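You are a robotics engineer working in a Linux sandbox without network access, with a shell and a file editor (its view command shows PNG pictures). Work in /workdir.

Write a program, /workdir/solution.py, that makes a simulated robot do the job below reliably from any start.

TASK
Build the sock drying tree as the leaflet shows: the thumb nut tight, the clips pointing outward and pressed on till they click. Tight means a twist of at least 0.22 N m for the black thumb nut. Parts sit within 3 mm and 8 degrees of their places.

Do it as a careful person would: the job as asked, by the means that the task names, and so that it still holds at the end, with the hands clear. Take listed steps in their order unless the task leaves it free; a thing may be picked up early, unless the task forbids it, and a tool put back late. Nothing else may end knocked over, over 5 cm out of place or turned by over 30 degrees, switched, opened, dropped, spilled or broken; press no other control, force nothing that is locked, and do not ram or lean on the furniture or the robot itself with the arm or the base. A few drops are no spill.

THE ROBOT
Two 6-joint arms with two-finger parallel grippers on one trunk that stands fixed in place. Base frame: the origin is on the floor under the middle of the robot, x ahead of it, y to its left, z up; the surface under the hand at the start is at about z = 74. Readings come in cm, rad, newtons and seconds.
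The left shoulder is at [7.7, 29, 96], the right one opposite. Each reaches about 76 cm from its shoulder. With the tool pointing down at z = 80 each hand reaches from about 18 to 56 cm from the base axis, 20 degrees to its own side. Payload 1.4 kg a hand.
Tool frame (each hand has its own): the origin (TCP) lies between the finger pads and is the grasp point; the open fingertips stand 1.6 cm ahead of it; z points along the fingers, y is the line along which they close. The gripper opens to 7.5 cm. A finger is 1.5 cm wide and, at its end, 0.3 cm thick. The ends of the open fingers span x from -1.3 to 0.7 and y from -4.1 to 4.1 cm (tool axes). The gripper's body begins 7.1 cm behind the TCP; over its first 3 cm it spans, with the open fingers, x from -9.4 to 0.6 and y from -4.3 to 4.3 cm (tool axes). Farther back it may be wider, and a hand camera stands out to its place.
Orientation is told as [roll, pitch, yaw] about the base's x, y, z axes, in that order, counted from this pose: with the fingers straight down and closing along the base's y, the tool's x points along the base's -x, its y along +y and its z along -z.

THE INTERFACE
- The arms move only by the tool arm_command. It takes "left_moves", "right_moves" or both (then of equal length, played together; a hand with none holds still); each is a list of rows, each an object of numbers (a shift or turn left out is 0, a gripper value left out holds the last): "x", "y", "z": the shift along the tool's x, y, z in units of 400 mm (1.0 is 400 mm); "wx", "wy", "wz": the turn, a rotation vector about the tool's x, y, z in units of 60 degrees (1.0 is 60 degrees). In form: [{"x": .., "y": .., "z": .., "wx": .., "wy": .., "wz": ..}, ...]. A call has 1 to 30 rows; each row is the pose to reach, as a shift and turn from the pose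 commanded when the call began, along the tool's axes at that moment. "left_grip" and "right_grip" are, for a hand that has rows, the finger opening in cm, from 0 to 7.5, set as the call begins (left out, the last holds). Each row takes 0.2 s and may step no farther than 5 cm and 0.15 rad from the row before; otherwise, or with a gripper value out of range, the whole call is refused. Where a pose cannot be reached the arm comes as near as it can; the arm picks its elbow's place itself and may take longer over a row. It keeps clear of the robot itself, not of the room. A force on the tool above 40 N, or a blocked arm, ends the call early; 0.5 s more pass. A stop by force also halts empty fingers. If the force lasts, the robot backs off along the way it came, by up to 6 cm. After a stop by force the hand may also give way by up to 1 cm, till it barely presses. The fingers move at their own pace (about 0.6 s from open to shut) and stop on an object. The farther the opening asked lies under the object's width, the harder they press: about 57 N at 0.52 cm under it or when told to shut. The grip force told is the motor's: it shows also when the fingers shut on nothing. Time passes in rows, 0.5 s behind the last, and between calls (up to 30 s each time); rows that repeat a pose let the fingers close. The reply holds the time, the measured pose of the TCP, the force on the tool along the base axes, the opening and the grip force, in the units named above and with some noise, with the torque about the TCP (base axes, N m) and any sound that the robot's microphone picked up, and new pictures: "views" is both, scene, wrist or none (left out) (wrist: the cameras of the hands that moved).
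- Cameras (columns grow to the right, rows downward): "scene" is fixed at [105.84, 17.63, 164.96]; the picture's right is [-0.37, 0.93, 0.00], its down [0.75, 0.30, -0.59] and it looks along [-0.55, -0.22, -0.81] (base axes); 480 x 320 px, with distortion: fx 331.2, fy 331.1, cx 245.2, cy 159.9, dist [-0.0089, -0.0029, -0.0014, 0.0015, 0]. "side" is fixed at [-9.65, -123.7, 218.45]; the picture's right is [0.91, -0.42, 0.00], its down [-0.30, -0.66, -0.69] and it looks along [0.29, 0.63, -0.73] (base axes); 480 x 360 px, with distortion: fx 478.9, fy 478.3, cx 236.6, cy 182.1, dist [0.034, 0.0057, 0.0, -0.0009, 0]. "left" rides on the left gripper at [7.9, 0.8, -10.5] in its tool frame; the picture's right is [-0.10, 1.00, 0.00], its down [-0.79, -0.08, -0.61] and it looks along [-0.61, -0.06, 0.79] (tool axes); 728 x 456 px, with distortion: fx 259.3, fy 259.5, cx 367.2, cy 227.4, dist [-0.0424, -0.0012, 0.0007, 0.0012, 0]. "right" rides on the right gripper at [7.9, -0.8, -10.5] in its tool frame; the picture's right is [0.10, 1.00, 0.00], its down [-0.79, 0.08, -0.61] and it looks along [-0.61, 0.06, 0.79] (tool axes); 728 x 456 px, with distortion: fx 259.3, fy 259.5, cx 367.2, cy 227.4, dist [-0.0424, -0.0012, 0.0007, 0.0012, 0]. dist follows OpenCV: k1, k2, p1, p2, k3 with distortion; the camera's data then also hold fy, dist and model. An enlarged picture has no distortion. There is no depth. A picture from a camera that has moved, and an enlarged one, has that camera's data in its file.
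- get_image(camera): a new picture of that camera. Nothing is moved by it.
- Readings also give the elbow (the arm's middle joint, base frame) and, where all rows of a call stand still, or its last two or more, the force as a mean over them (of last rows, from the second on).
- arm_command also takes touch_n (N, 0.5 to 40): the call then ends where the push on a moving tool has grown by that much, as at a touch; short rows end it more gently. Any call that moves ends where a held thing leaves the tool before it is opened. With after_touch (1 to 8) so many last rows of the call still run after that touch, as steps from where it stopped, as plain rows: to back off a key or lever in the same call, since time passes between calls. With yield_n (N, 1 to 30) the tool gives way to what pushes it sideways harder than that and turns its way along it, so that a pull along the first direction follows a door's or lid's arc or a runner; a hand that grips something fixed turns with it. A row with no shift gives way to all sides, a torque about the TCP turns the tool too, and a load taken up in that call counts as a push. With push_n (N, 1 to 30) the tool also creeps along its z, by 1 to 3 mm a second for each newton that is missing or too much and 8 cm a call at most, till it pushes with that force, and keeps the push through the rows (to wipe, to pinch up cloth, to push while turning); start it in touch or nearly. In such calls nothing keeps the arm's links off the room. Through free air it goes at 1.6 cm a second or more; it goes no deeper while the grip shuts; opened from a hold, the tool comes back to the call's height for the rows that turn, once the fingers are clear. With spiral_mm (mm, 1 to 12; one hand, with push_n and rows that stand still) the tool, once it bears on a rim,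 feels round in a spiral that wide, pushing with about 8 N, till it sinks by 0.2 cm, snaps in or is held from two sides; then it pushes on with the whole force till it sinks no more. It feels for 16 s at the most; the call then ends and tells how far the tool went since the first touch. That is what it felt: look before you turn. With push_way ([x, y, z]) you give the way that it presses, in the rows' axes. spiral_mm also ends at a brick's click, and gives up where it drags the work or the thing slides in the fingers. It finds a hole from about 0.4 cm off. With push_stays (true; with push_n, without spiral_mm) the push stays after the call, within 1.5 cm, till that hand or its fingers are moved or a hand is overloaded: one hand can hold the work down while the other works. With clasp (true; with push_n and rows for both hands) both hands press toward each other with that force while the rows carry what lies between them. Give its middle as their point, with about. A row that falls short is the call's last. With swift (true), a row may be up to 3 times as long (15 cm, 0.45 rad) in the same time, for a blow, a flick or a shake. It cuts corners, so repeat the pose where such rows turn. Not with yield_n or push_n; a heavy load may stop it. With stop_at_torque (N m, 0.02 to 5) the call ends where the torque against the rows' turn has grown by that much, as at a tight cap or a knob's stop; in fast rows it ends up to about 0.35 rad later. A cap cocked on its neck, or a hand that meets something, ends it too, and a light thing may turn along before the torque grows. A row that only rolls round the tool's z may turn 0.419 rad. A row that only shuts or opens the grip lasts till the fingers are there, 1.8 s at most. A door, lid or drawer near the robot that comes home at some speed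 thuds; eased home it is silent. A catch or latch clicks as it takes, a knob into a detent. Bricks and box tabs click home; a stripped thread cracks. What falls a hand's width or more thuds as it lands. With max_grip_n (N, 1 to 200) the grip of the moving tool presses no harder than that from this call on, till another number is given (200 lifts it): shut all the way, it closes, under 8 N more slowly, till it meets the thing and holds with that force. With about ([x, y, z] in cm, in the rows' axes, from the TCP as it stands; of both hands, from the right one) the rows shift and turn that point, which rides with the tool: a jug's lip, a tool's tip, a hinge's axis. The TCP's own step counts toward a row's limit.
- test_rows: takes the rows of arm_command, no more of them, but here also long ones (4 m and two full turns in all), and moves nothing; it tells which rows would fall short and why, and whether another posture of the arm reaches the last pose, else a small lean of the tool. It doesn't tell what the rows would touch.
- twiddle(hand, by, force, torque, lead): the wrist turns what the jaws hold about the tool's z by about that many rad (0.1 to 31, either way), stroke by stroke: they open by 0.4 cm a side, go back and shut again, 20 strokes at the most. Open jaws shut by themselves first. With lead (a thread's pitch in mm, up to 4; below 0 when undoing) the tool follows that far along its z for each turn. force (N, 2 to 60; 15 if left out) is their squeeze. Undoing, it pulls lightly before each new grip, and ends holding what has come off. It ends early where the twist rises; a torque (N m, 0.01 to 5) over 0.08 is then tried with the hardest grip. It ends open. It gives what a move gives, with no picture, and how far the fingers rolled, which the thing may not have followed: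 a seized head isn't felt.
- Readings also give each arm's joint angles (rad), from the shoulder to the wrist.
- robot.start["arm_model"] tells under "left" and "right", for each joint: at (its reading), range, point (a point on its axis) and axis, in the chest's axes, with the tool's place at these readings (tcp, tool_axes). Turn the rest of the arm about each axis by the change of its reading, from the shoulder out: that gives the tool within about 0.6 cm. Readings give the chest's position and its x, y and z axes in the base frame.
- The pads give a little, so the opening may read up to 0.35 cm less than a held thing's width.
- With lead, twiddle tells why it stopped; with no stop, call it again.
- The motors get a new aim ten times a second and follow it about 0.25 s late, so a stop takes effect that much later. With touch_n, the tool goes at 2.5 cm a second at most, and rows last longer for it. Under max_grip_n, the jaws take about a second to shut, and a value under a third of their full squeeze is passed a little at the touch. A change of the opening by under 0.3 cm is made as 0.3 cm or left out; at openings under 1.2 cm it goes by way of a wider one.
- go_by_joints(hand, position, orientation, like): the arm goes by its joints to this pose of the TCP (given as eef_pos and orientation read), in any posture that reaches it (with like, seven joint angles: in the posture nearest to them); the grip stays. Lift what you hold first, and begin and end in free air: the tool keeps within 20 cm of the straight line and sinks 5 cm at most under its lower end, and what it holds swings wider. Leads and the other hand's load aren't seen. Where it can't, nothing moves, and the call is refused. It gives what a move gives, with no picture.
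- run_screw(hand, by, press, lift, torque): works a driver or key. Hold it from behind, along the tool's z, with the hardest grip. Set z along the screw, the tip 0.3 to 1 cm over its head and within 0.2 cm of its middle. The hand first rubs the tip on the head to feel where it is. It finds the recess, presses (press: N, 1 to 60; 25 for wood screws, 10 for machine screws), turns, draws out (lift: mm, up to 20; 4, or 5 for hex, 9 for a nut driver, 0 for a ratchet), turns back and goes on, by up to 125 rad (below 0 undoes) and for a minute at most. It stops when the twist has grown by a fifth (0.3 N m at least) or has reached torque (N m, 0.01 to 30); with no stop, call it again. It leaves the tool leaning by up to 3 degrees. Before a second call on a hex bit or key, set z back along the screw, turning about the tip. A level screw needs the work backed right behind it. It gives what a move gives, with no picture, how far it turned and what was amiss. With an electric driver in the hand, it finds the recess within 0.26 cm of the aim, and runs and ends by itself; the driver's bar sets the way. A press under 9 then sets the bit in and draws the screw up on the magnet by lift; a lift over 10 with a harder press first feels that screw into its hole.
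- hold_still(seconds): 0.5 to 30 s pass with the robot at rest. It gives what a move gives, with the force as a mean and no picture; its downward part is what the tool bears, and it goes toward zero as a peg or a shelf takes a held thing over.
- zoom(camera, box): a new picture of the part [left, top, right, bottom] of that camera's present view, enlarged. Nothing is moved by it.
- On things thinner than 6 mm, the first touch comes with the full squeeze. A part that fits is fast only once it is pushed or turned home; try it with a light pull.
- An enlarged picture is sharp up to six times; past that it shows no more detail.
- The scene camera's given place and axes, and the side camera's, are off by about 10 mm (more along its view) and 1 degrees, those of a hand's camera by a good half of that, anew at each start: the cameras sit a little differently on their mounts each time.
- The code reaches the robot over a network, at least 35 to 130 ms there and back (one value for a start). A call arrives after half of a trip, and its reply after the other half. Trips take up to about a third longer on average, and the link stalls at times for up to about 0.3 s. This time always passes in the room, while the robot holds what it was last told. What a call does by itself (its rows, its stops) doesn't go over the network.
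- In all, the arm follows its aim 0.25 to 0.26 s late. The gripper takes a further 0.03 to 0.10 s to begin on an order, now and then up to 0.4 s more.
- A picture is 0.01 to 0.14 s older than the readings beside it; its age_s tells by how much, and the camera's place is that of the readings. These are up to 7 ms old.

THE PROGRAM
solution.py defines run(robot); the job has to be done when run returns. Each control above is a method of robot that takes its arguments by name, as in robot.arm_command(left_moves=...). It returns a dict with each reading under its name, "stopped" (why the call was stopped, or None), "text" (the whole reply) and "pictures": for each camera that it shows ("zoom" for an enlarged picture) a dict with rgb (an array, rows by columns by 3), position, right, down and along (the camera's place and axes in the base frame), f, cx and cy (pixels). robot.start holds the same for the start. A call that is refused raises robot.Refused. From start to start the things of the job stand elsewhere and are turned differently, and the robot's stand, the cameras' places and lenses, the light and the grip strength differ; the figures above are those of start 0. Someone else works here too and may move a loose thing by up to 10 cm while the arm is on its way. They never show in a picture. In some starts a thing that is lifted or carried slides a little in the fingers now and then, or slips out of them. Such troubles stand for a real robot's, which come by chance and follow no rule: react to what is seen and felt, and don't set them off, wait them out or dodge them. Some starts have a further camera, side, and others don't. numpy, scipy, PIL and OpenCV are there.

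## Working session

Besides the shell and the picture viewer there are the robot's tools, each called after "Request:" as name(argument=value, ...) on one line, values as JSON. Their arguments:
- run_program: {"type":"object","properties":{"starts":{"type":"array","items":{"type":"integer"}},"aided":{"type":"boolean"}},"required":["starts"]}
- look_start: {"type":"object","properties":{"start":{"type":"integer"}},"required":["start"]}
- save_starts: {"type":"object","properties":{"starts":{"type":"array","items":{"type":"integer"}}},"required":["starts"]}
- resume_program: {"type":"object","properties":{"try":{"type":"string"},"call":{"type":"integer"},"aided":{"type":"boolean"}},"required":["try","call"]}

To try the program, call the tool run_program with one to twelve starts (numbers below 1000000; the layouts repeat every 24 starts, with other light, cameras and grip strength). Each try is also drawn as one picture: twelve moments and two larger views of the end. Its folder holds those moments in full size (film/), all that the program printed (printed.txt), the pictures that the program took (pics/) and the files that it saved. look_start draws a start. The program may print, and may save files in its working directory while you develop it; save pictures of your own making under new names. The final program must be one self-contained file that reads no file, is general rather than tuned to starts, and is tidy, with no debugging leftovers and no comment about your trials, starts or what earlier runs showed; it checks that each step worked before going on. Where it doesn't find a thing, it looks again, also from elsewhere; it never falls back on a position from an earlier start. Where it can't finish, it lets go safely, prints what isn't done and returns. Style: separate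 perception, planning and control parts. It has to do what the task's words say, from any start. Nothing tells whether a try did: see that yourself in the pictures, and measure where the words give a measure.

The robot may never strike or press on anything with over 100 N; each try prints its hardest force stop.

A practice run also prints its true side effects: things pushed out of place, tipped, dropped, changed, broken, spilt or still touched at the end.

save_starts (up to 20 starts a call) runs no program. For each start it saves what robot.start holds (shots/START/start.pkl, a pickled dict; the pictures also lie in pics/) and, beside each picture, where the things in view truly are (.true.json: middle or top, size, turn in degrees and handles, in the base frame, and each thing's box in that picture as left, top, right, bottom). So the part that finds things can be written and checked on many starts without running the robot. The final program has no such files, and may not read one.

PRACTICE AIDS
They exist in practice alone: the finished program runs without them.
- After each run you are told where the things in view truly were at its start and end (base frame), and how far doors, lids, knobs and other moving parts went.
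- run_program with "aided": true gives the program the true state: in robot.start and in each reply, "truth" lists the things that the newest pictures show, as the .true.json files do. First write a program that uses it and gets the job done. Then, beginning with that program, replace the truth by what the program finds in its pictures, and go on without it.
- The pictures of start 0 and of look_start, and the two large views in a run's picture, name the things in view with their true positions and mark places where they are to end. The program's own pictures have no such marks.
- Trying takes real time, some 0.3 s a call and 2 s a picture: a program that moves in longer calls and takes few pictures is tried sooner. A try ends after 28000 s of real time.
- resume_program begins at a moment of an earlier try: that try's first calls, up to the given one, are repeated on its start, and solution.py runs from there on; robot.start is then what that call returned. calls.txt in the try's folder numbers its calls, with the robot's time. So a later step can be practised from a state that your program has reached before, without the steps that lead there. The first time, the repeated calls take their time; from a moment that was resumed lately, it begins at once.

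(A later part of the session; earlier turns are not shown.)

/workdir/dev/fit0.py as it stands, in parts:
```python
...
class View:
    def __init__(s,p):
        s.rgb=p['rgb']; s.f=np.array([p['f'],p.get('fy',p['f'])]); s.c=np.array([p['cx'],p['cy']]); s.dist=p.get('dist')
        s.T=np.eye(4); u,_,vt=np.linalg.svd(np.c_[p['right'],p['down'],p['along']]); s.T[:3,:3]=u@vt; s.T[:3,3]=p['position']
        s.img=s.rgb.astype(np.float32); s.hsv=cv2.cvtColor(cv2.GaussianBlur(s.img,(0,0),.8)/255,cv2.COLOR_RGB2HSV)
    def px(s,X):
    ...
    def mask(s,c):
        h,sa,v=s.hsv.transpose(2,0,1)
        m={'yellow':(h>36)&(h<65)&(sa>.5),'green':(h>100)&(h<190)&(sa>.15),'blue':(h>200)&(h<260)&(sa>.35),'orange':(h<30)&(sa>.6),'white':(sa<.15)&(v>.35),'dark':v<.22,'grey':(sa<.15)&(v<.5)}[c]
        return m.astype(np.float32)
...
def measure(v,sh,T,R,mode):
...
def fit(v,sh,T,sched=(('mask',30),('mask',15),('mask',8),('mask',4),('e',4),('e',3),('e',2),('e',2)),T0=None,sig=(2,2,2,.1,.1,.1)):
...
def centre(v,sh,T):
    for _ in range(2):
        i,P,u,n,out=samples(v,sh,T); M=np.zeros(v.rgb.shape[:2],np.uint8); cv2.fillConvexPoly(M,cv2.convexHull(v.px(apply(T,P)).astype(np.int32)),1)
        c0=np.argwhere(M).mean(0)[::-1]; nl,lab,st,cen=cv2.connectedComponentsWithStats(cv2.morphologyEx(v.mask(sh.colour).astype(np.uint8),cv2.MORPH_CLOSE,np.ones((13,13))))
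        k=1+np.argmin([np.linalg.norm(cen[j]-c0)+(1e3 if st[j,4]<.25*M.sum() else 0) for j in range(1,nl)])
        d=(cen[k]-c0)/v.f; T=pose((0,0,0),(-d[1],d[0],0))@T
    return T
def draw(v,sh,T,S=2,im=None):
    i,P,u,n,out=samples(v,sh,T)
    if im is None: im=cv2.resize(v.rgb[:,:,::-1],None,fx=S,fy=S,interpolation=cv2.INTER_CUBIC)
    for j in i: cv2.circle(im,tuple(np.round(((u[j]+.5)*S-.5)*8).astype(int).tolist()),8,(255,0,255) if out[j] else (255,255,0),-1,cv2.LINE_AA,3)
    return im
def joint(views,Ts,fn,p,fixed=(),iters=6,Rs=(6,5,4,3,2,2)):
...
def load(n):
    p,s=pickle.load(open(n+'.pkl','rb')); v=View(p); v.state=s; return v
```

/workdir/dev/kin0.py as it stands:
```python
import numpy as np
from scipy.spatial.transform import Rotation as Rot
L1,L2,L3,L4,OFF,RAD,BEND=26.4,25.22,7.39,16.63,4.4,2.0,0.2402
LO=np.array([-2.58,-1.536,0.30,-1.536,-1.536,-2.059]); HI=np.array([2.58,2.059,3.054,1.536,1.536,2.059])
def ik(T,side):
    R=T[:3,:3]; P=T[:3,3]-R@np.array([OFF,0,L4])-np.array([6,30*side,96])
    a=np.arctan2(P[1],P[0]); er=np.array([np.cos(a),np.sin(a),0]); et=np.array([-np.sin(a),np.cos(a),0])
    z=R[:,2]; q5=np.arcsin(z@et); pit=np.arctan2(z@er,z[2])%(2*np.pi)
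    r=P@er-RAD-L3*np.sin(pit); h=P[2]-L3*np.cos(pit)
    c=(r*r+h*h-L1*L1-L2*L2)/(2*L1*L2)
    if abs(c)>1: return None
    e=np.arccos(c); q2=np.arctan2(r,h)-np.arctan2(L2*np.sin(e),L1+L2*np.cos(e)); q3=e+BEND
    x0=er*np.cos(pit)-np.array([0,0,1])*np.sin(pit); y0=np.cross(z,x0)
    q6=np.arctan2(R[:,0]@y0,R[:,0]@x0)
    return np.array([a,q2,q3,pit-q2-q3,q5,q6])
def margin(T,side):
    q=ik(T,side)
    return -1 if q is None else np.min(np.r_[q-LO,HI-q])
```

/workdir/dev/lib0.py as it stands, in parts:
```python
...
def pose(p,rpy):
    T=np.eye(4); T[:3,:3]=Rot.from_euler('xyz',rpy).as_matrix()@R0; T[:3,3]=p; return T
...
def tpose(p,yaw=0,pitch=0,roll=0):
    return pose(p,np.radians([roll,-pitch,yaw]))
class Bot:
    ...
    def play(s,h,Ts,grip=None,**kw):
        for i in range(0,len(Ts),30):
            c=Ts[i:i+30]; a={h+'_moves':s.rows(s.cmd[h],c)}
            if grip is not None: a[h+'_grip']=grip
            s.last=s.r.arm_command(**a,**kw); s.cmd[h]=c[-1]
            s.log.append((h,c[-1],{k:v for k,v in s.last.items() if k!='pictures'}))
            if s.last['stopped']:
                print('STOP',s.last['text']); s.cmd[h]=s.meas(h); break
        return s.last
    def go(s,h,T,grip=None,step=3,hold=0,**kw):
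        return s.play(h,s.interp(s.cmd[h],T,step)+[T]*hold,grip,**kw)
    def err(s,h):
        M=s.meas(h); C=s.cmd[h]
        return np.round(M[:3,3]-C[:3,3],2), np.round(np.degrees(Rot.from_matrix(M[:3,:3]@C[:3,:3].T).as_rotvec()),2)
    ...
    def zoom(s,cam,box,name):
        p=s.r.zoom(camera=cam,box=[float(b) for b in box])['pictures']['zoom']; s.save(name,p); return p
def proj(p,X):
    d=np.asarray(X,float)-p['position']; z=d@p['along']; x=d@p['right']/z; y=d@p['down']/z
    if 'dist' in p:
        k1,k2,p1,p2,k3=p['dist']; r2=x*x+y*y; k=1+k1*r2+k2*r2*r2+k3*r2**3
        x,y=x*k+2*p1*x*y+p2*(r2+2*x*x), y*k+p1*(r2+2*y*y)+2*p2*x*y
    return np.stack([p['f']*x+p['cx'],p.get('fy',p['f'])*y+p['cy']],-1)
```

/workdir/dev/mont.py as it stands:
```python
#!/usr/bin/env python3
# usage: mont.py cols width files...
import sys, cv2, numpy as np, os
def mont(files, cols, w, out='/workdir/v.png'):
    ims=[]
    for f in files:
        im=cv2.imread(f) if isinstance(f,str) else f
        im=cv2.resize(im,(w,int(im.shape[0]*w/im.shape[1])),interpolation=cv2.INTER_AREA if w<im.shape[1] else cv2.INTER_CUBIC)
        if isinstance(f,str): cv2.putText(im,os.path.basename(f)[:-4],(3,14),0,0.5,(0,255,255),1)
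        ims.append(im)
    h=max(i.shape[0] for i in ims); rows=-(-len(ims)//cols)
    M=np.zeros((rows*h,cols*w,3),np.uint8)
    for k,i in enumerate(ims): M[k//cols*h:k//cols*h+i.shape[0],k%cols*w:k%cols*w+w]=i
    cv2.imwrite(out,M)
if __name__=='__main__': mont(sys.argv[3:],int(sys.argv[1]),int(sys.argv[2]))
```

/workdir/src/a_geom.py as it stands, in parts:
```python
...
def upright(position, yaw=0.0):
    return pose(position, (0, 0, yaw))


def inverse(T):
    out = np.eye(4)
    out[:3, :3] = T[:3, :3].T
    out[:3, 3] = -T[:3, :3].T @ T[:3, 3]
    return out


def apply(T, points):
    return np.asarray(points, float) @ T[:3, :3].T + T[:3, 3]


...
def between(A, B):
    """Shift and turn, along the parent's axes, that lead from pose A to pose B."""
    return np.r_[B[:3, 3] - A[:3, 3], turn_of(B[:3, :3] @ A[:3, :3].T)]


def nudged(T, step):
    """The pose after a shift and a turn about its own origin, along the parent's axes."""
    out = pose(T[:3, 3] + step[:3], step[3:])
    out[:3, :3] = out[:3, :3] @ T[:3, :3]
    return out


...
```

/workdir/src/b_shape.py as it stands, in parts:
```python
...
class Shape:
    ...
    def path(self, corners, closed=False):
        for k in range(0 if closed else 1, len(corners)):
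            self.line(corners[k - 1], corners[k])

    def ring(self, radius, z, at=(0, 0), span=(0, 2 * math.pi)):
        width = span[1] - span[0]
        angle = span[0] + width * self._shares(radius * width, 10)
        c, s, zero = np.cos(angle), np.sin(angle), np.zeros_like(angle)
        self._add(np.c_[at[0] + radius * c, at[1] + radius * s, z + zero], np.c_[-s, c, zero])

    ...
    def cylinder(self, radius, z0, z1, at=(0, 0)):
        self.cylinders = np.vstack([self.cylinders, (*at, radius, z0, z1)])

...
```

```bash
cd /workdir/dev; cat > t_err.py <<'EOF'
from fit0 import *
from mont import mont
HP=pickle.load(open('hubfit.pkl','rb'))[1]
DP=dict(hr=1.2,rr=5.85,rb=5.9,rf=5.6,f=.4,ro=1.49,ri=.83,h=3.0)
res={}
for st in (0,6,21):
    D=f'/workdir/runs/007_start{st}/'; tr=pickle.load(open(D+'truth.pkl','rb'))
    for h,nm,fn,P in (('left','yellow hub',hub,HP),('right','drip collar',drip,DP)):
        t=tr[nm][0]; W=upright((*t['centre'][:2],74),t['yaw']*DEG); vs=[load(D+h+'%d'%k) for k in range(24)]; sh=fn(P); Ts=[]
        for v in vs:
            T=centre(v,sh,inverse(v.T)@W)
            if h=='left':
                T,m,r=fit(v,sh,T,sched=(('mask',30),('mask',15),('mask',8),('mask',4)),sig=(1,1,1,.03,.03,.03))
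                best=max(range(-9,10,3),key=lambda a:(lambda m:m[3].sum())(measure(v,sh,T@upright((0,0,0),a*DEG),2,'e')))
                T,m,r=fit(v,sh,T@upright((0,0,0),best*DEG),sched=(('e',6),('e',4),('e',3),('e',2)))
            else:
                s2=Shape('white',.3); s2.ring(6.15,1.2); s2.cylinder(6.15,1.19,1.2)
                T,m,r=fit(v,s2,T,sched=(('mask',30),('mask',15),('mask',8),('mask',4),('e',3)),sig=(1,1,1,.03,.03,.03))
                T,m,r=fit(v,sh,T,sched=(('e',4),('e',3),('e',2)))
            Ts.append(T)
        Ts,p=joint(vs,Ts,fn,P,Rs=(3,2,2),fixed=('h',))
        res[st,h]=(W,[(v.T,T,v.state) for v,T in zip(vs,Ts)])
        if h=='right' and st==6: mont([draw(vs[k],fn(p),Ts[k]) for k in (0,5,6,9)],2,720)
pickle.dump(res,open('err.pkl','wb'))
EOF
python3 t_err.py
cat > t_err2.py <<'EOF'
from fit0 import *
import lib0
np.set_printoptions(precision=2,suppress=True,linewidth=160)
res=pickle.load(open('err.pkl','rb'))
from kin0 import *
def fk(q,side,links=False):
    T=pose((6,30*side,96),(0,0,q[0])); F=[(T[:3,3],T[:3,2])]
    T=T@pose((RAD,0,0),(0,q[1],0)); F.append((T[:3,3],T[:3,1]))
    T=T@pose((0,0,L1),(0,q[2]-BEND,0)); F.append((T[:3,3],T[:3,1]))
    T=T@pose((0,0,L2),(0,q[3]+BEND,0)); F.append((T[:3,3],T[:3,1]))
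    T=T@pose((0,0,L3),(-q[4],0,0)); F.append((T[:3,3],-T[:3,0]))
    T=T@pose((0,0,0),(0,0,q[5])); F.append((T[:3,3],T[:3,2]))
    T=T@pose((OFF,0,L4))
    return (T,F) if links else T
for (st,h),(W,obs) in res.items():
    sd=1 if h=='left' else -1
    tools=[lib0.pose(s[h+'_eef_pos'],s[h+'_orientation']) for _,_,s in obs]; qs=[ik(T,sd) for T in tools]
    M=inverse(tools[0])@obs[0][0]
    def grav(q):
        T,F=fk(q,sd,True); ms=[(F[2][0]*.5+F[1][0]*.5,1.5),(F[2][0]*.5+F[3][0]*.5,1.0),(F[4][0],.85),(apply(T,(-4.4,0,-9)),.7)]
        return np.array([sum(np.cross(c-p,(0,0,-m*.098))@a for k,(c,m) in enumerate(ms) if k>=[0,0,1,2,3,3][j]) for j,(p,a) in enumerate(F)])
    G=[grav(q) for q in qs]
    def model(x,terms):
        out=[]
        for k,((C,T,s),q) in enumerate(zip(obs,qs)):
            d=x[:6]*terms[0]+x[6:12]*G[k]*terms[1]+x[27:33]*np.sign(q-qs[k-1])*terms[3]
            Tt=fk(q+d,sd)
            if terms[2]: Tt=Tt@pose(x[21:24]*0,x[24:27]*0)
            Wm=Tt@M@pose(x[12:15],x[15:18])@T
            e=between(nudged(W,np.r_[x[18:21],0,0,x[21]]),Wm)
            if h=='right': e[3:]=np.r_[-Wm[1,2],Wm[0,2],0]
            out.append(e)
        return np.array(out)
    print(st,h,'raw rms',np.sqrt((model(np.zeros(33),(0,0,0,0))**2).mean(0))*[10,10,10,57,57,57])
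    for terms in ((0,0,0,0),(1,0,0,0),(1,1,0,0),(1,1,0,1)):
        sg=np.r_[[.05]*6,[.01]*6,[.5]*3,[.02]*3,[.04,.04,.02],.006,[1]*5,[.01]*6]
        r=least_squares(lambda x:np.r_[(model(x,terms)/[.03,.03,.03,.002,.002,.002]).ravel(),x/sg],np.zeros(33),loss='soft_l1')
        x=r.x; e=model(x,terms)
        print('  ',terms,'rms mm/deg',np.sqrt((e**2).mean(0))*[10,10,10,57,57,57],'off',x[:6]*57.3,'sag',x[6:12]*57.3,'cam',x[12:15],x[15:18]*57.3,'bl',x[27:]*57.3 if terms[3] else '')
EOF
python3 t_err2.py
```

```text
{'t': 0.482, 'tb': 0.015, 'f': 0.593, 'rs': 1.003, 'hs': 4.09, 'h': 4.201, 'af': 1.048, 'b0': 2.784, 'b1': 3.606, 'w0': 0.804, 'w1': 1.296, 'hb': 1.554, 'rp': 1.905, 'pr': 0.202, 'hp': 1.893} med [0.17, 0.14, 0.16, 0.16, 0.18, 0.15, 0.19, 0.17, 0.14, 0.14, 0.13, 0.13, 0.16, 0.12, 0.16, 0.15, 0.16, 0.15, 0.15, 0.15, 0.18, 0.19, 0.15, 0.17]
{'hr': 1.223, 'rr': 5.884, 'rb': 5.876, 'rf': 5.589, 'f': 0.419, 'ro': 1.491, 'ri': 0.835, 'h': 3.0} med [0.09, 0.1, 0.09, 0.1, 0.1, 0.1, 0.1, 0.1, 0.11, 0.08, 0.09, 0.09, 0.09, 0.09, 0.09, 0.09, 0.09, 0.09, 0.09, 0.09, 0.09, 0.09, 0.09, 0.08]
{'t': 0.456, 'tb': 0.219, 'f': 0.547, 'rs': 1.002, 'hs': 4.084, 'h': 4.201, 'af': 1.064, 'b0': 2.79, 'b1': 3.598, 'w0': 0.802, 'w1': 1.28, 'hb': 1.56, 'rp': 1.903, 'pr': 0.196, 'hp': 1.879} med [0.16, 0.17, 0.17, 0.19, 0.19, 0.19, 0.23, 0.18, 0.18, 0.14, 0.21, 0.18, 0.21, 0.2, 0.18, 0.18, 0.21, 0.21, 0.18, 0.23, 0.2, 0.2, 0.21, 0.19]
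{'hr': 1.222, 'rr': 5.889, 'rb': 5.877, 'rf': 5.593, 'f': 0.425, 'ro': 1.49, 'ri': 0.84, 'h': 3.0} med [0.09, 0.08, 0.09, 0.08, 0.08, 0.08, 0.08, 0.08, 0.08, 0.07, 0.08, 0.09, 0.08, 0.08, 0.08, 0.08, 0.09, 0.08, 0.08, 0.08, 0.08, 0.08, 0.08, 0.08]
{'t': 0.476, 'tb': 0.002, 'f': 0.579, 'rs': 1.004, 'hs': 4.09, 'h': 4.201, 'af': 1.059, 'b0': 2.788, 'b1': 3.603, 'w0': 0.803, 'w1': 1.288, 'hb': 1.562, 'rp': 1.904, 'pr': 0.198, 'hp': 1.891} med [0.13, 0.14, 0.15, 0.15, 0.18, 0.13, 0.13, 0.14, 0.18, 0.14, 0.13, 0.12, 0.12, 0.15, 0.13, 0.14, 0.13, 0.12, 0.13, 0.11, 0.17, 0.14, 0.14, 0.14]Traceback (most recent call last):
  File "/workdir/dev/t_err.py", line 11, in <module>
    T=centre(v,sh,inverse(v.T)@W)
  File "/workdir/dev/fit0.py", line 62, in centre
    k=1+np.argmin([np.linalg.norm(cen[j]-c0)+(1e3 if st[j,4]<.25*M.sum() else 0) for j in range(1,nl)])
        ~~~~~~~~~^^^^^^^^^^^^^^^^^^^^^^^^^^^^^^^^^^^^^^^^^^^^^^^^^^^^^^^^^^^^^^^^^^^^^^^^^^^^^^^^^^^^^^
    return _wrapfunc(a, 'argmin', axis=axis, out=out, **kwds)
    return _wrapit(obj, method, *args, **kwds)
    result = getattr(arr, method)(*args, **kwds)
ValueError: attempt to get argmin of an empty sequence
Traceback (most recent call last):
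  File "/workdir/dev/t_err2.py", line 4, in <module>
    res=pickle.load(open('err.pkl','rb'))
                    ~~~~^^^^^^^^^^^^^^^^
FileNotFoundError: [Errno 2] No such file or directory: 'err.pkl'
```

```bash
cd /workdir/dev; python3 - <<'EOF'
import cv2,numpy as np
for st in (0,6,21):
  for h in ('left','right'):
    im=cv2.imread(f'../runs/007_start{st}/{h}3.png')[:,:,::-1]; print(st,h,np.median(im.reshape(-1,3),0))
EOF
cd ../runs; ../dev/mont.py 3 600 007_start{0,6,21}/right3.png 007_start{0,6,21}/left3.png 007_start0/leftf{7.5,2}.png 007_start6/rightf0.5.png
```

```text
0 left [157. 127.  99.]
0 right [115.  92.  72.]
6 left [141. 124.  98.]
6 right [117. 101.  85.]
21 left [126. 100.  75.]
21 right [132. 102.  75.]
```

View /workdir/v.png

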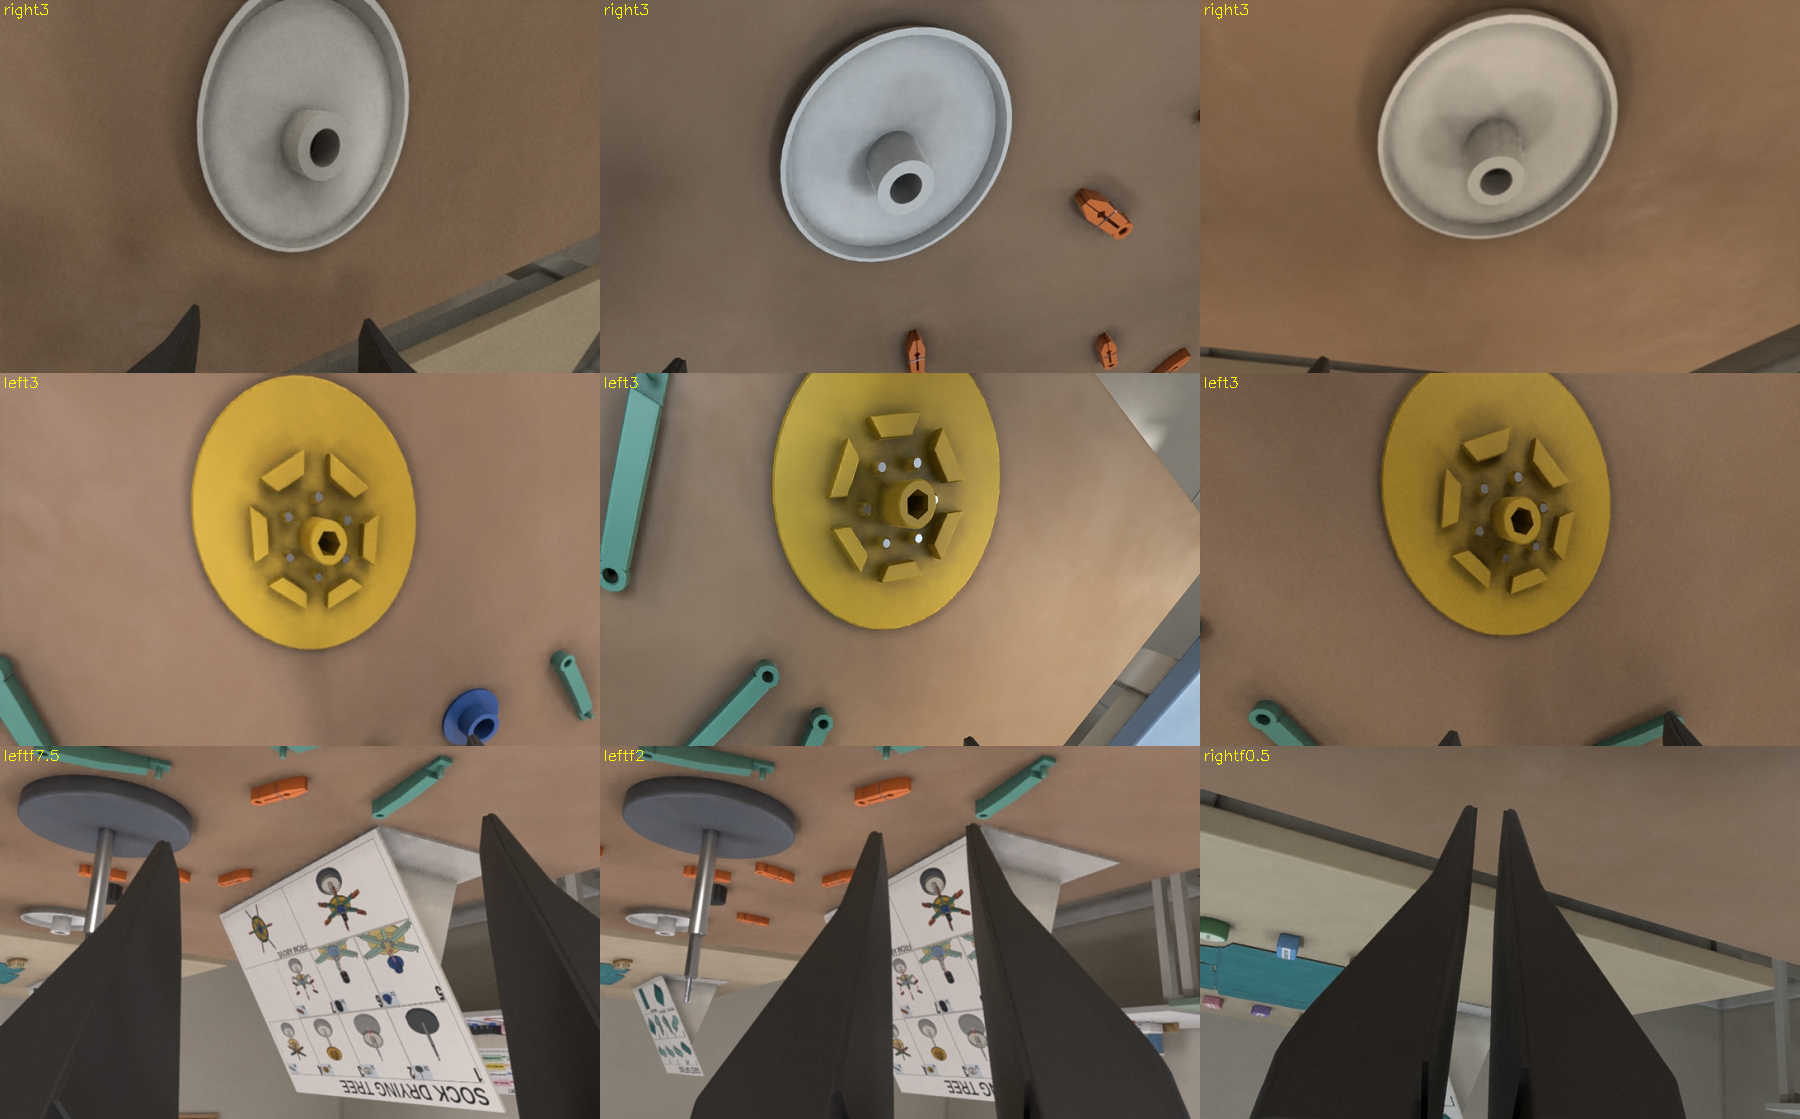

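```bash
cd /workdir/dev; python3 - <<'EOF'
s=open('fit0.py').read()
s=s.replace("s.hsv=cv2.cvtColor(cv2.GaussianBlur(s.img,(0,0),.8)/255,cv2.COLOR_RGB2HSV)","""b=cv2.GaussianBlur(s.img,(0,0),.8)/255; hs=cv2.cvtColor(b,cv2.COLOR_RGB2HSV); m=(hs[...,0]<38)&(hs[...,0]>10)&(hs[...,1]>.15)&(hs[...,1]<.6)&(hs[...,2]>.25); t=np.median(b[m],0); g=np.array([1.25,1,.78])/(t/t[1]); s.hsv=cv2.cvtColor((b*g).astype(np.float32),cv2.COLOR_RGB2HSV)""")
s=s.replace("'white':(sa<.15)&(v>.35)","'white':(sa<.2)&(v>.35)")
open('fit0.py','w').write(s)
EOF
python3 t_err.py | cut -c1-250; python3 t_err2.py
```

```text
{'t': 0.482, 'tb': 0.015, 'f': 0.593, 'rs': 1.003, 'hs': 4.09, 'h': 4.201, 'af': 1.048, 'b0': 2.784, 'b1': 3.606, 'w0': 0.804, 'w1': 1.296, 'hb': 1.554, 'rp': 1.905, 'pr': 0.202, 'hp': 1.893} med [0.17, 0.14, 0.16, 0.16, 0.18, 0.15, 0.19, 0.18, 0.14,
{'hr': 1.223, 'rr': 5.884, 'rb': 5.876, 'rf': 5.589, 'f': 0.419, 'ro': 1.491, 'ri': 0.835, 'h': 3.0} med [0.09, 0.1, 0.09, 0.09, 0.1, 0.1, 0.1, 0.1, 0.11, 0.08, 0.09, 0.09, 0.08, 0.09, 0.09, 0.09, 0.09, 0.09, 0.09, 0.09, 0.09, 0.09, 0.09, 0.09]
{'t': 0.456, 'tb': 0.219, 'f': 0.547, 'rs': 1.002, 'hs': 4.084, 'h': 4.201, 'af': 1.064, 'b0': 2.79, 'b1': 3.598, 'w0': 0.802, 'w1': 1.28, 'hb': 1.56, 'rp': 1.903, 'pr': 0.196, 'hp': 1.879} med [0.16, 0.17, 0.17, 0.19, 0.19, 0.19, 0.23, 0.18, 0.18, 0
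{'hr': 1.222, 'rr': 5.889, 'rb': 5.876, 'rf': 5.593, 'f': 0.425, 'ro': 1.49, 'ri': 0.84, 'h': 3.0} med [0.09, 0.08, 0.09, 0.08, 0.08, 0.08, 0.08, 0.08, 0.09, 0.07, 0.08, 0.09, 0.08, 0.08, 0.08, 0.08, 0.08, 0.08, 0.08, 0.08, 0.08, 0.08, 0.08, 0.08]
{'t': 0.476, 'tb': 0.002, 'f': 0.579, 'rs': 1.004, 'hs': 4.09, 'h': 4.201, 'af': 1.059, 'b0': 2.788, 'b1': 3.603, 'w0': 0.803, 'w1': 1.288, 'hb': 1.562, 'rp': 1.904, 'pr': 0.198, 'hp': 1.891} med [0.14, 0.14, 0.15, 0.15, 0.18, 0.13, 0.13, 0.14, 0.18,
{'hr': 1.224, 'rr': 5.879, 'rb': 5.886, 'rf': 5.585, 'f': 0.422, 'ro': 1.489, 'ri': 0.827, 'h': 3.0} med [0.09, 0.09, 0.1, 0.09, 0.1, 0.1, 0.1, 0.09, 0.09, 0.14, 0.1, 0.1, 0.12, 0.13, 0.09, 0.09, 0.09, 0.09, 0.09, 0.09, 0.09, 0.1, 0.09, 0.1]
0 left raw rms [6.74 6.09 3.84 0.39 1.19 0.21]
   (0, 0, 0, 0) rms mm/deg [1.52 2.03 1.85 0.4  0.86 0.22] off [0. 0. 0. 0. 0. 0.] sag [0. 0. 0. 0. 0. 0.] cam [-0.49 -0.3  -0.16] [ 0.58  0.03 -0.44] bl 
   (1, 0, 0, 0) rms mm/deg [0.68 0.99 0.3  0.12 0.16 0.16] off [ 0.04 -0.37  1.27  0.35  0.02  0.  ] sag [ 0.  0.  0.  0.  0. -0.] cam [-0.29 -0.14 -0.39] [-0.04 -0.53 -0.03] bl 
   (1, 1, 0, 0) rms mm/deg [0.45 0.98 0.21 0.09 0.08 0.16] off [ 0.02 -0.24  0.16  1.02 -0.02 -0.03] sag [-0.   -0.    0.05  0.41  0.73  0.  ] cam [-0.31 -0.4  -0.18] [-0.16 -0.47  0.02] bl 
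   (1, 1, 0, 1) rms mm/deg [0.43 0.8  0.17 0.08 0.08 0.12] off [ 0.   -0.27  0.23  0.97 -0.02 -0.  ] sag [ 0.   -0.    0.05  0.48  0.4  -0.  ] cam [-0.32 -0.36 -0.13] [-0.14 -0.48  0.03] bl [-0.14 -0.01  0.01  0.03 -0.04 -0.03]
0 right raw rms [7.12 9.76 2.93 1.72 1.11 0.  ]
   (0, 0, 0, 0) rms mm/deg [1.19 1.62 1.51 1.29 0.8  0.  ] off [0. 0. 0. 0. 0. 0.] sag [0. 0. 0. 0. 0. 0.] cam [-0.89 -0.34 -0.35] [-1.26  0.5  -1.33] bl 
   (1, 0, 0, 0) rms mm/deg [0.75 0.97 0.49 0.1  0.11 0.  ] off [ 0.4  -0.07  0.01 -1.73 -0.4  -1.4 ] sag [ 0. -0.  0.  0.  0. -0.] cam [-0.47 -0.09  0.18] [ 0.25 -0.59 -0.17] bl 
   (1, 1, 0, 0) rms mm/deg [0.8  0.95 0.43 0.09 0.12 0.  ] off [ 0.3  -1.15 -0.17 -1.72 -0.39 -1.38] sag [0.   0.05 0.13 0.12 0.72 0.  ] cam [-0.46 -0.2   0.29] [ 0.15 -0.61 -0.19] bl 
   (1, 1, 0, 1) rms mm/deg [0.57 0.7  0.39 0.1  0.09 0.  ] off [ 0.38 -0.68 -0.91 -1.68 -0.4  -1.36] sag [-0.    0.04  0.21  0.03  0.43  0.  ] cam [-0.47 -0.11  0.23] [ 0.11 -0.61 -0.18] bl [-0.1  -0.02 -0.   -0.02 -0.11 -0.01]
6 left raw rms [7.11 7.07 5.96 1.16 3.03 0.63]
   (0, 0, 0, 0) rms mm/deg [2.62 1.72 2.75 0.8  2.38 0.27] off [0. 0. 0. 0. 0. 0.] sag [0. 0. 0. 0. 0. 0.] cam [-0.22  0.77 -1.5 ] [-1.49  1.46 -0.89] bl 
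   (1, 0, 0, 0) rms mm/deg [0.8  0.87 0.75 0.22 0.21 0.17] off [ 0.27 -0.38  0.92 -3.37 -0.58 -0.73] sag [ 0.  0. -0. -0. -0. -0.] cam [ 0.02  0.42 -0.91] [-0.39  0.48  0.17] bl 
   (1, 1, 0, 0) rms mm/deg [0.63 0.6  0.53 0.28 0.18 0.17] off [ 0.22 -1.26  1.23 -2.81 -0.53 -0.66] sag [-0.    0.08 -0.11  0.84  0.43 -0.  ] cam [ 0.01  0.22 -0.72] [-0.45  0.45  0.18] bl 
   (1, 1, 0, 1) rms mm/deg [0.62 0.39 0.56 0.25 0.17 0.12] off [ 0.21 -1.    0.69 -2.64 -0.57 -0.68] sag [ 0.    0.06 -0.05  0.7   0.2  -0.  ] cam [-0.    0.18 -0.68] [-0.49  0.47  0.2 ] bl [-0.08  0.07  0.05 -0.02 -0.08 -0.08]
6 right raw rms [7.54 5.52 3.03 1.05 2.05 0.  ]
   (0, 0, 0, 0) rms mm/deg [1.91 1.05 2.74 1.43 1.1  0.  ] off [0. 0. 0. 0. 0. 0.] sag [0. 0. 0. 0. 0. 0.] cam [-0.27 -0.19 -0.21] [-1.61  1.54 -0.9 ] bl 
   (1, 0, 0, 0) rms mm/deg [0.7  1.13 0.66 0.13 0.16 0.  ] off [-0.58 -0.49  0.68 -1.8   1.85 -1.05] sag [-0. -0. -0. -0. -0. -0.] cam [0.33 0.12 0.26] [-0.05  0.02 -0.68] bl 
   (1, 1, 0, 0) rms mm/deg [0.45 0.83 0.34 0.12 0.21 0.  ] off [-0.65 -2.05  1.16 -1.88  1.87 -1.08] sag [-0.    0.1   0.04  0.45 -0.14 -0.  ] cam [0.34 0.05 0.36] [-0.06  0.03 -0.7 ] bl 
   (1, 1, 0, 1) rms mm/deg [0.45 0.65 0.32 0.12 0.18 0.  ] off [-0.64 -1.75  0.84 -1.82  1.85 -1.11] sag [ 0.    0.09  0.05  0.39 -0.19  0.  ] cam [0.33 0.07 0.36] [-0.07  0.04 -0.68] bl [-0.1  -0.02 -0.03 -0.04 -0.04 -0.05]
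21 left raw rms [2.26 5.16 1.52 0.58 1.45 1.75]
   (0, 0, 0, 0) rms mm/deg [1.6  1.82 1.44 0.65 0.74 0.35] off [0. 0. 0. 0. 0. 0.] sag [0. 0. 0. 0. 0. 0.] cam [-0.03  0.52  0.42] [ 1.15 -0.42  0.9 ] bl 
   (1, 0, 0, 0) rms mm/deg [0.98 0.84 0.54 0.17 0.16 0.21] off [-0.94  0.22  0.43  0.56  0.7   1.12] sag [-0.  0.  0. -0. -0.  0.] cam [0.03 0.56 0.18] [ 0.3  -0.48 -0.16] bl 
   (1, 1, 0, 0) rms mm/deg [0.82 0.88 0.54 0.17 0.11 0.21] off [-1.13  0.45 -0.82  1.03  0.65  1.07] sag [ 0.   -0.01  0.1   0.34 -0.02  0.  ] cam [0.03 0.38 0.31] [ 0.29 -0.42 -0.12] bl 
   (1, 1, 0, 1) rms mm/deg [0.86 0.77 0.53 0.17 0.1  0.17] off [-1.16  0.49 -1.09  1.06  0.65  1.01] sag [ 0.   -0.01  0.14  0.29 -0.09  0.  ] cam [0.03 0.39 0.34] [ 0.31 -0.39 -0.11] bl [-0.08  0.    0.   -0.01 -0.01 -0.09]
21 right raw rms [3.09 2.96 1.74 0.64 1.04 0.  ]
   (0, 0, 0, 0) rms mm/deg [0.78 1.13 1.47 0.77 0.57 0.  ] off [0. 0. 0. 0. 0. 0.] sag [0. 0. 0. 0. 0. 0.] cam [-0.07 -0.3  -0.19] [-0.97 -0.03 -0.15] bl 
   (1, 0, 0, 0) rms mm/deg [0.46 0.84 0.42 0.09 0.11 0.  ] off [ 0.13 -0.26  0.58 -1.45 -0.52  0.42] sag [-0. -0. -0.  0.  0.  0.] cam [-0.03 -0.02  0.05] [ 0.08 -0.29 -0.09] bl 
   (1, 1, 0, 0) rms mm/deg [0.34 0.78 0.36 0.07 0.13 0.  ] off [ 0.12 -1.49  0.82 -1.4  -0.51  0.4 ] sag [-0.    0.07  0.05  0.26  0.95  0.  ] cam [-0.04 -0.14  0.18] [-0.04 -0.28 -0.07] bl 
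   (1, 1, 0, 1) rms mm/deg [0.31 0.57 0.28 0.07 0.09 0.  ] off [ 0.15 -1.04  0.28 -1.36 -0.48  0.35] sag [0.   0.05 0.09 0.22 0.49 0.  ] cam [-0.03 -0.08  0.17] [-0.03 -0.29 -0.1 ] bl [-0.1  -0.04 -0.03 -0.03 -0.08 -0.06]
```

```bash
cd /workdir; cat > solution.py <<'EOF'
import sys; sys.path.insert(0,'/workdir/dev')
from lib0 import *
from kin0 import *
def run(robot):
    b=Bot(robot); h='right'
    def rep(n):
        r=b.last; print(n,r[h+'_eef_pos'],*b.err(h),'F',r[h+'_force'],r.get(h+'_mean force'),r[h+'_torque'],r[h+'_grip_width'],r[h+'_finger_force'],r['stopped'])
    X=np.array([44.6,-7,86.5])
    b.go('left',tpose([28,38,96]))
    b.go(h,tpose([38,-12,98],30,10),grip=4)
    b.go(h,tpose(X+[-4,-2.3,6],30,10))
    b.go(h,tpose(X+[0,0,6],30,10)); b.zoom(h,[234,130,494,330],'a')
    b.go(h,tpose(X,30,10),step=1.5,hold=3); rep('down'); b.zoom(h,[234,130,494,330],'b')
    b.go(h,b.cmd[h],grip=0,hold=5); rep('grip'); print(b.last['text'])
    for dz in (1,2,3):
        b.go(h,tpose(X+[0,0,dz],30,10),step=.5,hold=4); rep('lift')
    q=robot.start['pictures']['scene']; u=proj(q,[42,-10,82]); box=[u[0]-70,u[1]-50,u[0]+70,u[1]+50]
    b.zoom('scene',box,'c')
    b.go(h,tpose(X+[0,0,.5],30,10),step=.5,hold=4); rep('lower')
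    for a in (40,50,60,70,80):
        b.go(h,tpose(X+[0,0,.5],a,10),step=.5,hold=4); rep('turn')
    b.go(h,tpose(X+[0,0,.5],30+40,10),step=.5,hold=4); rep('turn')
    for d in (1,3,5,7):
        b.go(h,tpose(X+[-d*.5,-d,.5],70,10),step=.5,hold=4); rep('drag')
    b.zoom('scene',box,'d')
    b.go(h,b.cmd[h],grip=4,hold=5); rep('open')
    b.go(h,tpose(X+[-3.5,-7,10],70,10))
EOF
```

```text
(no output)
```

Request:
run_program(starts=[0])

```text
start 0: the program ran to its end; ended at 43 s after 26 calls; force stops 0; side effects: none; picture: runs/008_start0/film.png
truly, at the start (base frame, cm): drying tree stand middle [45.0, -7.0, 83.1], turned -90.0 degrees; drip collar middle [51.2, -53.8, 75.5], turned -176.0 degrees; yellow hub middle [39.9, 33.2, 76.1], turned -117.0 degrees; green arm middle [30.8, -4.1, 74.7], turned 66.0 degrees; green arm middle [41.1, 4.9, 74.7], turned 12.0 degrees; green arm middle [52.6, 18.7, 74.7], turned -106.0 degrees; green arm middle [67.5, 37.4, 74.7], turned -11.0 degrees; green arm middle [30.8, 13.9, 74.7], turned -54.0 degrees; green arm middle [63.2, 15.4, 74.7], turned 98.0 degrees; blue clamp collar middle [59.6, 29.8, 75.2], turned 164.0 degrees; orange sock clip middle [34.7, -23.9, 74.6], turned -8.0 degrees; orange sock clip middle [54.8, 8.5, 74.6], turned 67.0 degrees; orange sock clip middle [49.5, -24.5, 74.6], turned 10.0 degrees; orange sock clip middle [56.0, -18.6, 74.6], turned -17.0 degrees; orange sock clip middle [62.3, -43.8, 74.6], turned -9.0 degrees; orange sock clip middle [63.1, -15.4, 74.6], turned 75.0 degrees
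truly, at the end (base frame, cm): drying tree stand middle [44.9, -7.4, 83.1], turned -91.0 degrees; drip collar middle [51.2, -53.8, 75.5], turned -176.0 degrees; yellow hub middle [39.9, 33.2, 76.1], turned -117.0 degrees; green arm middle [30.8, -4.1, 74.7], turned 66.0 degrees; green arm middle [41.1, 4.9, 74.7], turned 12.0 degrees; green arm middle [52.6, 18.7, 74.7], turned -106.0 degrees; green arm middle [67.5, 37.4, 74.7], turned -11.0 degrees; green arm middle [30.8, 13.9, 74.7], turned -54.0 degrees; green arm middle [63.2, 15.4, 74.7], turned 98.0 degrees; blue clamp collar middle [59.6, 29.8, 75.2], turned 164.0 degrees; orange sock clip middle [34.7, -23.9, 74.6], turned -8.0 degrees; orange sock clip middle [54.8, 8.5, 74.6], turned 67.0 degrees; orange sock clip middle [49.5, -24.5, 74.6], turned 10.0 degrees; orange sock clip middle [56.0, -18.6, 74.6], turned -17.0 degrees; orange sock clip middle [62.3, -43.8, 74.6], turned -9.0 degrees; orange sock clip middle [63.1, -15.4, 74.6], turned 75.0 degrees
 -0.6, 0.8]
right_mean force: [0.31, -0.61, 0.35]
right_torque: [0.05, 0.1, 0.02]
right_grip_width: 1.53
right_finger_force: 56.9
right_joint angles: [0.534, 0.749, 0.0, 1.211, 0.993, 1.587, 0.01]
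right_elbow: [23.19, -19.8, 115.41]
right joints allow a turn about the tool's z of: [2.094, -2.094]
chest position: [-0.0, -0.01, 95.99]
chest axes: [[1.0, 0.0, 0.0], [0.0, 1.0, 0.0], [0.0, 0.0, 1.0]]
lift [44.92, -7.23, 87.24] [ 0.32 -0.23 -0.26] [-0.17 -1.06 -0.1 ] F [-1.0, -0.6, -1.5] [-1.02, -1.29, -1.88] [0.03, 0.04, 0.01] 1.53 57.1 None
lift [44.96, -7.21, 87.32] [ 0.36 -0.21 -1.18] [-0.49 -0.51 -0.1 ] F [-0.9, -1.2, -7.5] [-1.02, -1.68, -7.38] [0.09, 0.06, 0.04] 1.53 56.9 None
lift [44.87, -7.27, 87.34] [ 0.27 -0.27 -2.16] [-0.69 -0.16 -0.1 ] F [-2.6, -2.8, -11.0] [-2.22, -3.12, -11.4] [0.13, 0.05, 0.03] 1.53 56.6 None
lower [44.96, -7.23, 87.28] [ 0.36 -0.23  0.28] [-0.43 -0.61 -0.1 ] F [2.9, -0.5, 2.4] [3.33, 0.69, 3.8] [0.04, 0.03, 0.02] 1.53 56.8 None
turn [44.92, -7.26, 87.27] [ 0.32 -0.26  0.27] [-0.02 -0.42 -1.55] F [0.9, 0.3, 4.0] [1.91, 0.37, 3.98] [0.09, 0.02, -0.07] 1.51 56.8 None
turn [44.89, -7.25, 87.23] [ 0.29 -0.25  0.23] [ 0.   -0.38 -3.64] F [0.6, -1.3, -2.1] [-0.75, -0.29, -0.74] [0.01, -0.01, -0.44] 1.51 56.9 None
turn [44.85, -7.36, 87.22] [ 0.25 -0.36  0.22] [-0.08 -0.28 -2.87] F [1.1, 0.8, 2.7] [0.77, 0.29, 2.6] [0.04, 0.06, -0.26] 1.53 57.2 None
turn [44.82, -7.38, 87.22] [ 0.22 -0.38  0.22] [-0.37 -0.4  -1.28] F [1.0, -0.7, -1.6] [0.89, -0.69, -0.57] [0.07, 0.09, -0.06] 1.53 56.5 None
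turn [44.85, -7.34, 87.21] [ 0.25 -0.34  0.21] [-0.11 -0.38 -3.69] F [0.1, 0.1, 0.7] [0.39, -0.09, 0.76] [0.05, 0.06, -0.43] 1.51 57.3 None
turn [44.84, -7.28, 87.21] [ 0.24 -0.28  0.21] [-0.39 -0.52  1.86] F [0.2, -1.2, -0.7] [0.3, -1.18, -0.3] [0.0, 0.11, 0.27] 1.51 57.1 None
drag [44.91, -7.53, 87.19] [0.81 0.47 0.19] [ 0.59 -1.7   1.53] F [3.9, 1.2, 1.1] [4.0, 1.89, 2.01] [-0.01, 0.15, 0.14] 1.51 57.3 None
drag [44.8, -7.85, 87.12] [1.7  2.15 0.12] [ 3.94 -3.6   1.55] F [4.8, 2.8, -0.8] [4.64, 4.62, -0.3] [0.03, 0.12, 0.03] 1.51 56.9 None
drag [44.73, -8.26, 87.12] [2.63 3.74 0.12] [ 7.38 -5.59  1.33] F [6.7, 7.5, -4.0] [6.96, 7.82, -2.51] [0.13, 0.35, -0.2] 1.53 56.5 None
drag [44.25, -8.94, 87.32] [3.15 5.06 0.32] [ 9.91 -6.96  2.28] F [6.3, 10.6, -3.5] [6.46, 9.76, -2.74] [0.17, 0.09, -0.1] 1.51 57.2 None
open [41.3, -13.63, 86.74] [ 0.2   0.37 -0.26] [ 0.75 -0.04 -0.63] F [1.9, 1.6, -0.4] [2.67, 2.3, -0.64] [0.05, -0.01, -0.02] 4.03 0.0 None
```

```bash
cd /workdir; cat > solution.py <<'EOF'
import sys; sys.path.insert(0,'/workdir/dev')
from lib0 import *
from kin0 import *
def run(robot):
    b=Bot(robot); h='right'
    def rep(n):
        r=b.last; print(n,r[h+'_eef_pos'],*b.err(h),'F',r.get(h+'_mean force'),r[h+'_torque'],r[h+'_grip_width'],r['stopped'])
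    X=np.array([44.6,-7,86.5])
    b.go('left',tpose([28,38,96]))
    b.go(h,tpose([38,-12,98],30,10),grip=4)
    b.go(h,tpose(X+[-4,-2.3,6],30,10))
    b.go(h,tpose(X+[0,0,6],30,10))
    b.go(h,tpose(X,30,10),step=1.5,hold=3); rep('down')
    b.go(h,b.cmd[h],grip=0,hold=5); rep('grip')
    for dz in (3,4,5,6,7):
        b.go(h,tpose(X+[0,0,dz],30,10),step=.5,hold=4); rep('lift')
        if b.last[h+'_eef_pos'][2]>88: break
    q=robot.start['pictures']['scene']; u=proj(q,[42,-10,82]); box=[u[0]-70,u[1]-50,u[0]+70,u[1]+50]
    b.zoom('scene',box,'c')
    for d in (1,3,5,7,9):
        b.go(h,tpose(X+[-d*.5,-d,4],30,10),step=.5,hold=4); rep('drag')
    b.zoom('scene',box,'d')
    for a in (40,50,60,70,80):
        b.go(h,tpose(X+[-4.5,-9,4],a,10),step=.5,hold=4); rep('turn')
    b.go(h,tpose(X+[-4.5,-9,0.5],80,10),step=.5,hold=4); rep('lower')
    b.go(h,b.cmd[h],grip=4,hold=5); rep('open')
    b.go(h,tpose(X+[-4.5,-9,10],80,10))
EOF
```

```text
(no output)
```

Request:
run_program(starts=[0])

```text
start 0: the program ran to its end; ended at 48 s after 26 calls; force stops 0; side effects: none; picture: runs/009_start0/film.png
truly, at the start (base frame, cm): drying tree stand middle [45.0, -7.0, 83.1], turned -90.0 degrees; drip collar middle [51.2, -53.8, 75.5], turned -176.0 degrees; yellow hub middle [39.9, 33.2, 76.1], turned -117.0 degrees; green arm middle [30.8, -4.1, 74.7], turned 66.0 degrees; green arm middle [41.1, 4.9, 74.7], turned 12.0 degrees; green arm middle [52.6, 18.7, 74.7], turned -106.0 degrees; green arm middle [67.5, 37.4, 74.7], turned -11.0 degrees; green arm middle [30.8, 13.9, 74.7], turned -54.0 degrees; green arm middle [63.2, 15.4, 74.7], turned 98.0 degrees; blue clamp collar middle [59.6, 29.8, 75.2], turned 164.0 degrees;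 orange sock clip middle [34.7, -23.9, 74.6], turned -8.0 degrees; orange sock clip middle [54.8, 8.5, 74.6], turned 67.0 degrees; orange sock clip middle [49.5, -24.5, 74.6], turned 10.0 degrees; orange sock clip middle [56.0, -18.6, 74.6], turned -17.0 degrees; orange sock clip middle [62.3, -43.8, 74.6], turned -9.0 degrees; orange sock clip middle [63.1, -15.4, 74.6], turned 75.0 degrees
truly, at the end (base frame, cm): drying tree stand middle [39.2, -16.0, 83.1], turned -60.0 degrees; drip collar middle [51.2, -53.8, 75.5], turned -176.0 degrees; yellow hub middle [39.9, 33.2, 76.1], turned -117.0 degrees; green arm middle [30.8, -4.1, 74.7], turned 66.0 degrees; green arm middle [41.1, 4.9, 74.7], turned 12.0 degrees; green arm middle [52.6, 18.7, 74.7], turned -106.0 degrees; green arm middle [67.5, 37.4, 74.7], turned -11.0 degrees; green arm middle [30.8, 13.9, 74.7], turned -54.0 degrees; green arm middle [63.2, 15.4, 74.7], turned 98.0 degrees; blue clamp collar middle [59.6, 29.8, 75.2], turned 164.0 degrees; orange sock clip middle [34.7, -23.9, 74.6], turned -8.0 degrees; orange sock clip middle [54.8, 8.5, 74.6], turned 67.0 degrees; orange sock clip middle [49.5, -24.5, 74.6], turned 10.0 degrees; orange sock clip middle [56.0, -18.6, 74.6], turned -17.0 degrees; orange sock clip middle [62.3, -43.8, 74.6], turned -9.0 degrees; orange sock clip middle [63.1, -15.4, 74.6], turned 75.0 degrees
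down [44.74, -6.92, 87.2] [0.14 0.08 0.7 ] [ 0.52 -0.46  0.06] F [0.5, 0.1, 0.71] [0.02, 0.02, -0.02] 4.0 None
grip [44.9, -7.24, 87.05] [ 0.3  -0.24  0.55] [-0.33 -1.01 -0.12] F [0.92, -0.39, 0.51] [-0.05, 0.03, 0.0] 1.56 None
lift [44.84, -7.3, 87.17] [ 0.24 -0.3  -2.33] [-0.99  0.13 -0.23] F [-0.99, -2.19, -12.34] [0.03, 0.07, 0.02] 1.56 None
lift [44.47, -7.46, 87.22] [-0.13 -0.46 -3.28] [-1.47  1.64 -0.16] F [-3.11, -3.04, -15.39] [0.2, 0.01, -0.07] 1.56 None
lift [43.8, -7.77, 87.32] [-0.8  -0.77 -4.18] [-2.64  4.   -0.13] F [-3.45, -2.19, -17.96] [0.0, -0.04, -0.02] 1.56 None
lift [43.74, -7.79, 87.71] [-0.86 -0.79 -4.79] [-3.    4.86 -0.11] F [-3.97, -2.53, -18.84] [-0.04, 0.0, 0.0] 1.56 None
lift [43.92, -7.67, 88.45] [-0.68 -0.67 -5.05] [-3.05  4.96 -0.11] F [-3.35, -2.41, -19.05] [0.0, -0.03, -0.05] 1.56 None
drag [43.84, -7.88, 87.26] [-0.26  0.12 -3.24] [-1.45  2.51 -0.03] F [4.16, 2.5, -8.07] [0.04, 0.02, -0.02] 1.56 None
drag [43.6, -8.29, 87.31] [ 0.5   1.71 -3.19] [1.31 0.33 0.83] F [4.85, 6.19, -10.19] [-0.07, -0.04, 0.0] 1.56 None
drag [42.43, -10.26, 87.19] [ 0.33  1.74 -3.31] [1.79 1.08 0.85] F [5.1, 5.65, -11.64] [0.02, 0.02, 0.01] 1.56 None
drag [41.21, -12.73, 87.19] [ 0.11  1.27 -3.31] [1.21 1.86 0.3 ] F [4.44, 4.64, -13.71] [0.07, 0.03, 0.03] 1.56 None
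drag [39.98, -15.01, 87.23] [-0.12  0.99 -3.27] [0.81 2.55 0.34] F [4.02, 3.58, -14.6] [0.06, 0.02, 0.01] 1.56 None
turn [39.23, -15.54, 87.22] [-0.87  0.46 -3.28] [ 0.1   4.22 -0.11] F [2.51, 2.97, -11.66] [-0.02, -0.04, -0.01] 1.53 None
turn [39.15, -15.66, 87.25] [-0.95  0.34 -3.25] [-0.24  4.25 -1.13] F [1.81, 2.23, -10.94] [-0.05, -0.02, -0.14] 1.51 None
turn [39.06, -16.1, 87.26] [-1.04 -0.1  -3.24] [-1.08  4.65 -0.71] F [0.27, 0.35, -16.05] [-0.03, 0.02, -0.1] 1.51 None
turn [39.04, -16.27, 87.3] [-1.06 -0.27 -3.2 ] [-1.34  4.53 -1.94] F [1.94, 0.72, -11.69] [-0.04, -0.05, -0.24] 1.51 None
turn [39.08, -16.44, 87.27] [-1.02 -0.44 -3.23] [-1.45  4.62 -1.7 ] F [1.66, 0.83, -11.16] [-0.02, 0.0, -0.28] 1.51 None
lower [39.08, -16.42, 87.12] [-1.02 -0.42  0.12] [-0.71  3.08 -1.72] F [1.35, 1.2, 4.0] [0.01, 0.12, -0.21] 1.51 None
open [39.04, -16.52, 87.14] [-1.06 -0.52  0.14] [-0.78  3.27 -2.09] F [-0.2, -0.13, -0.94] [-0.03, 0.03, -0.01] 4.03 None
```

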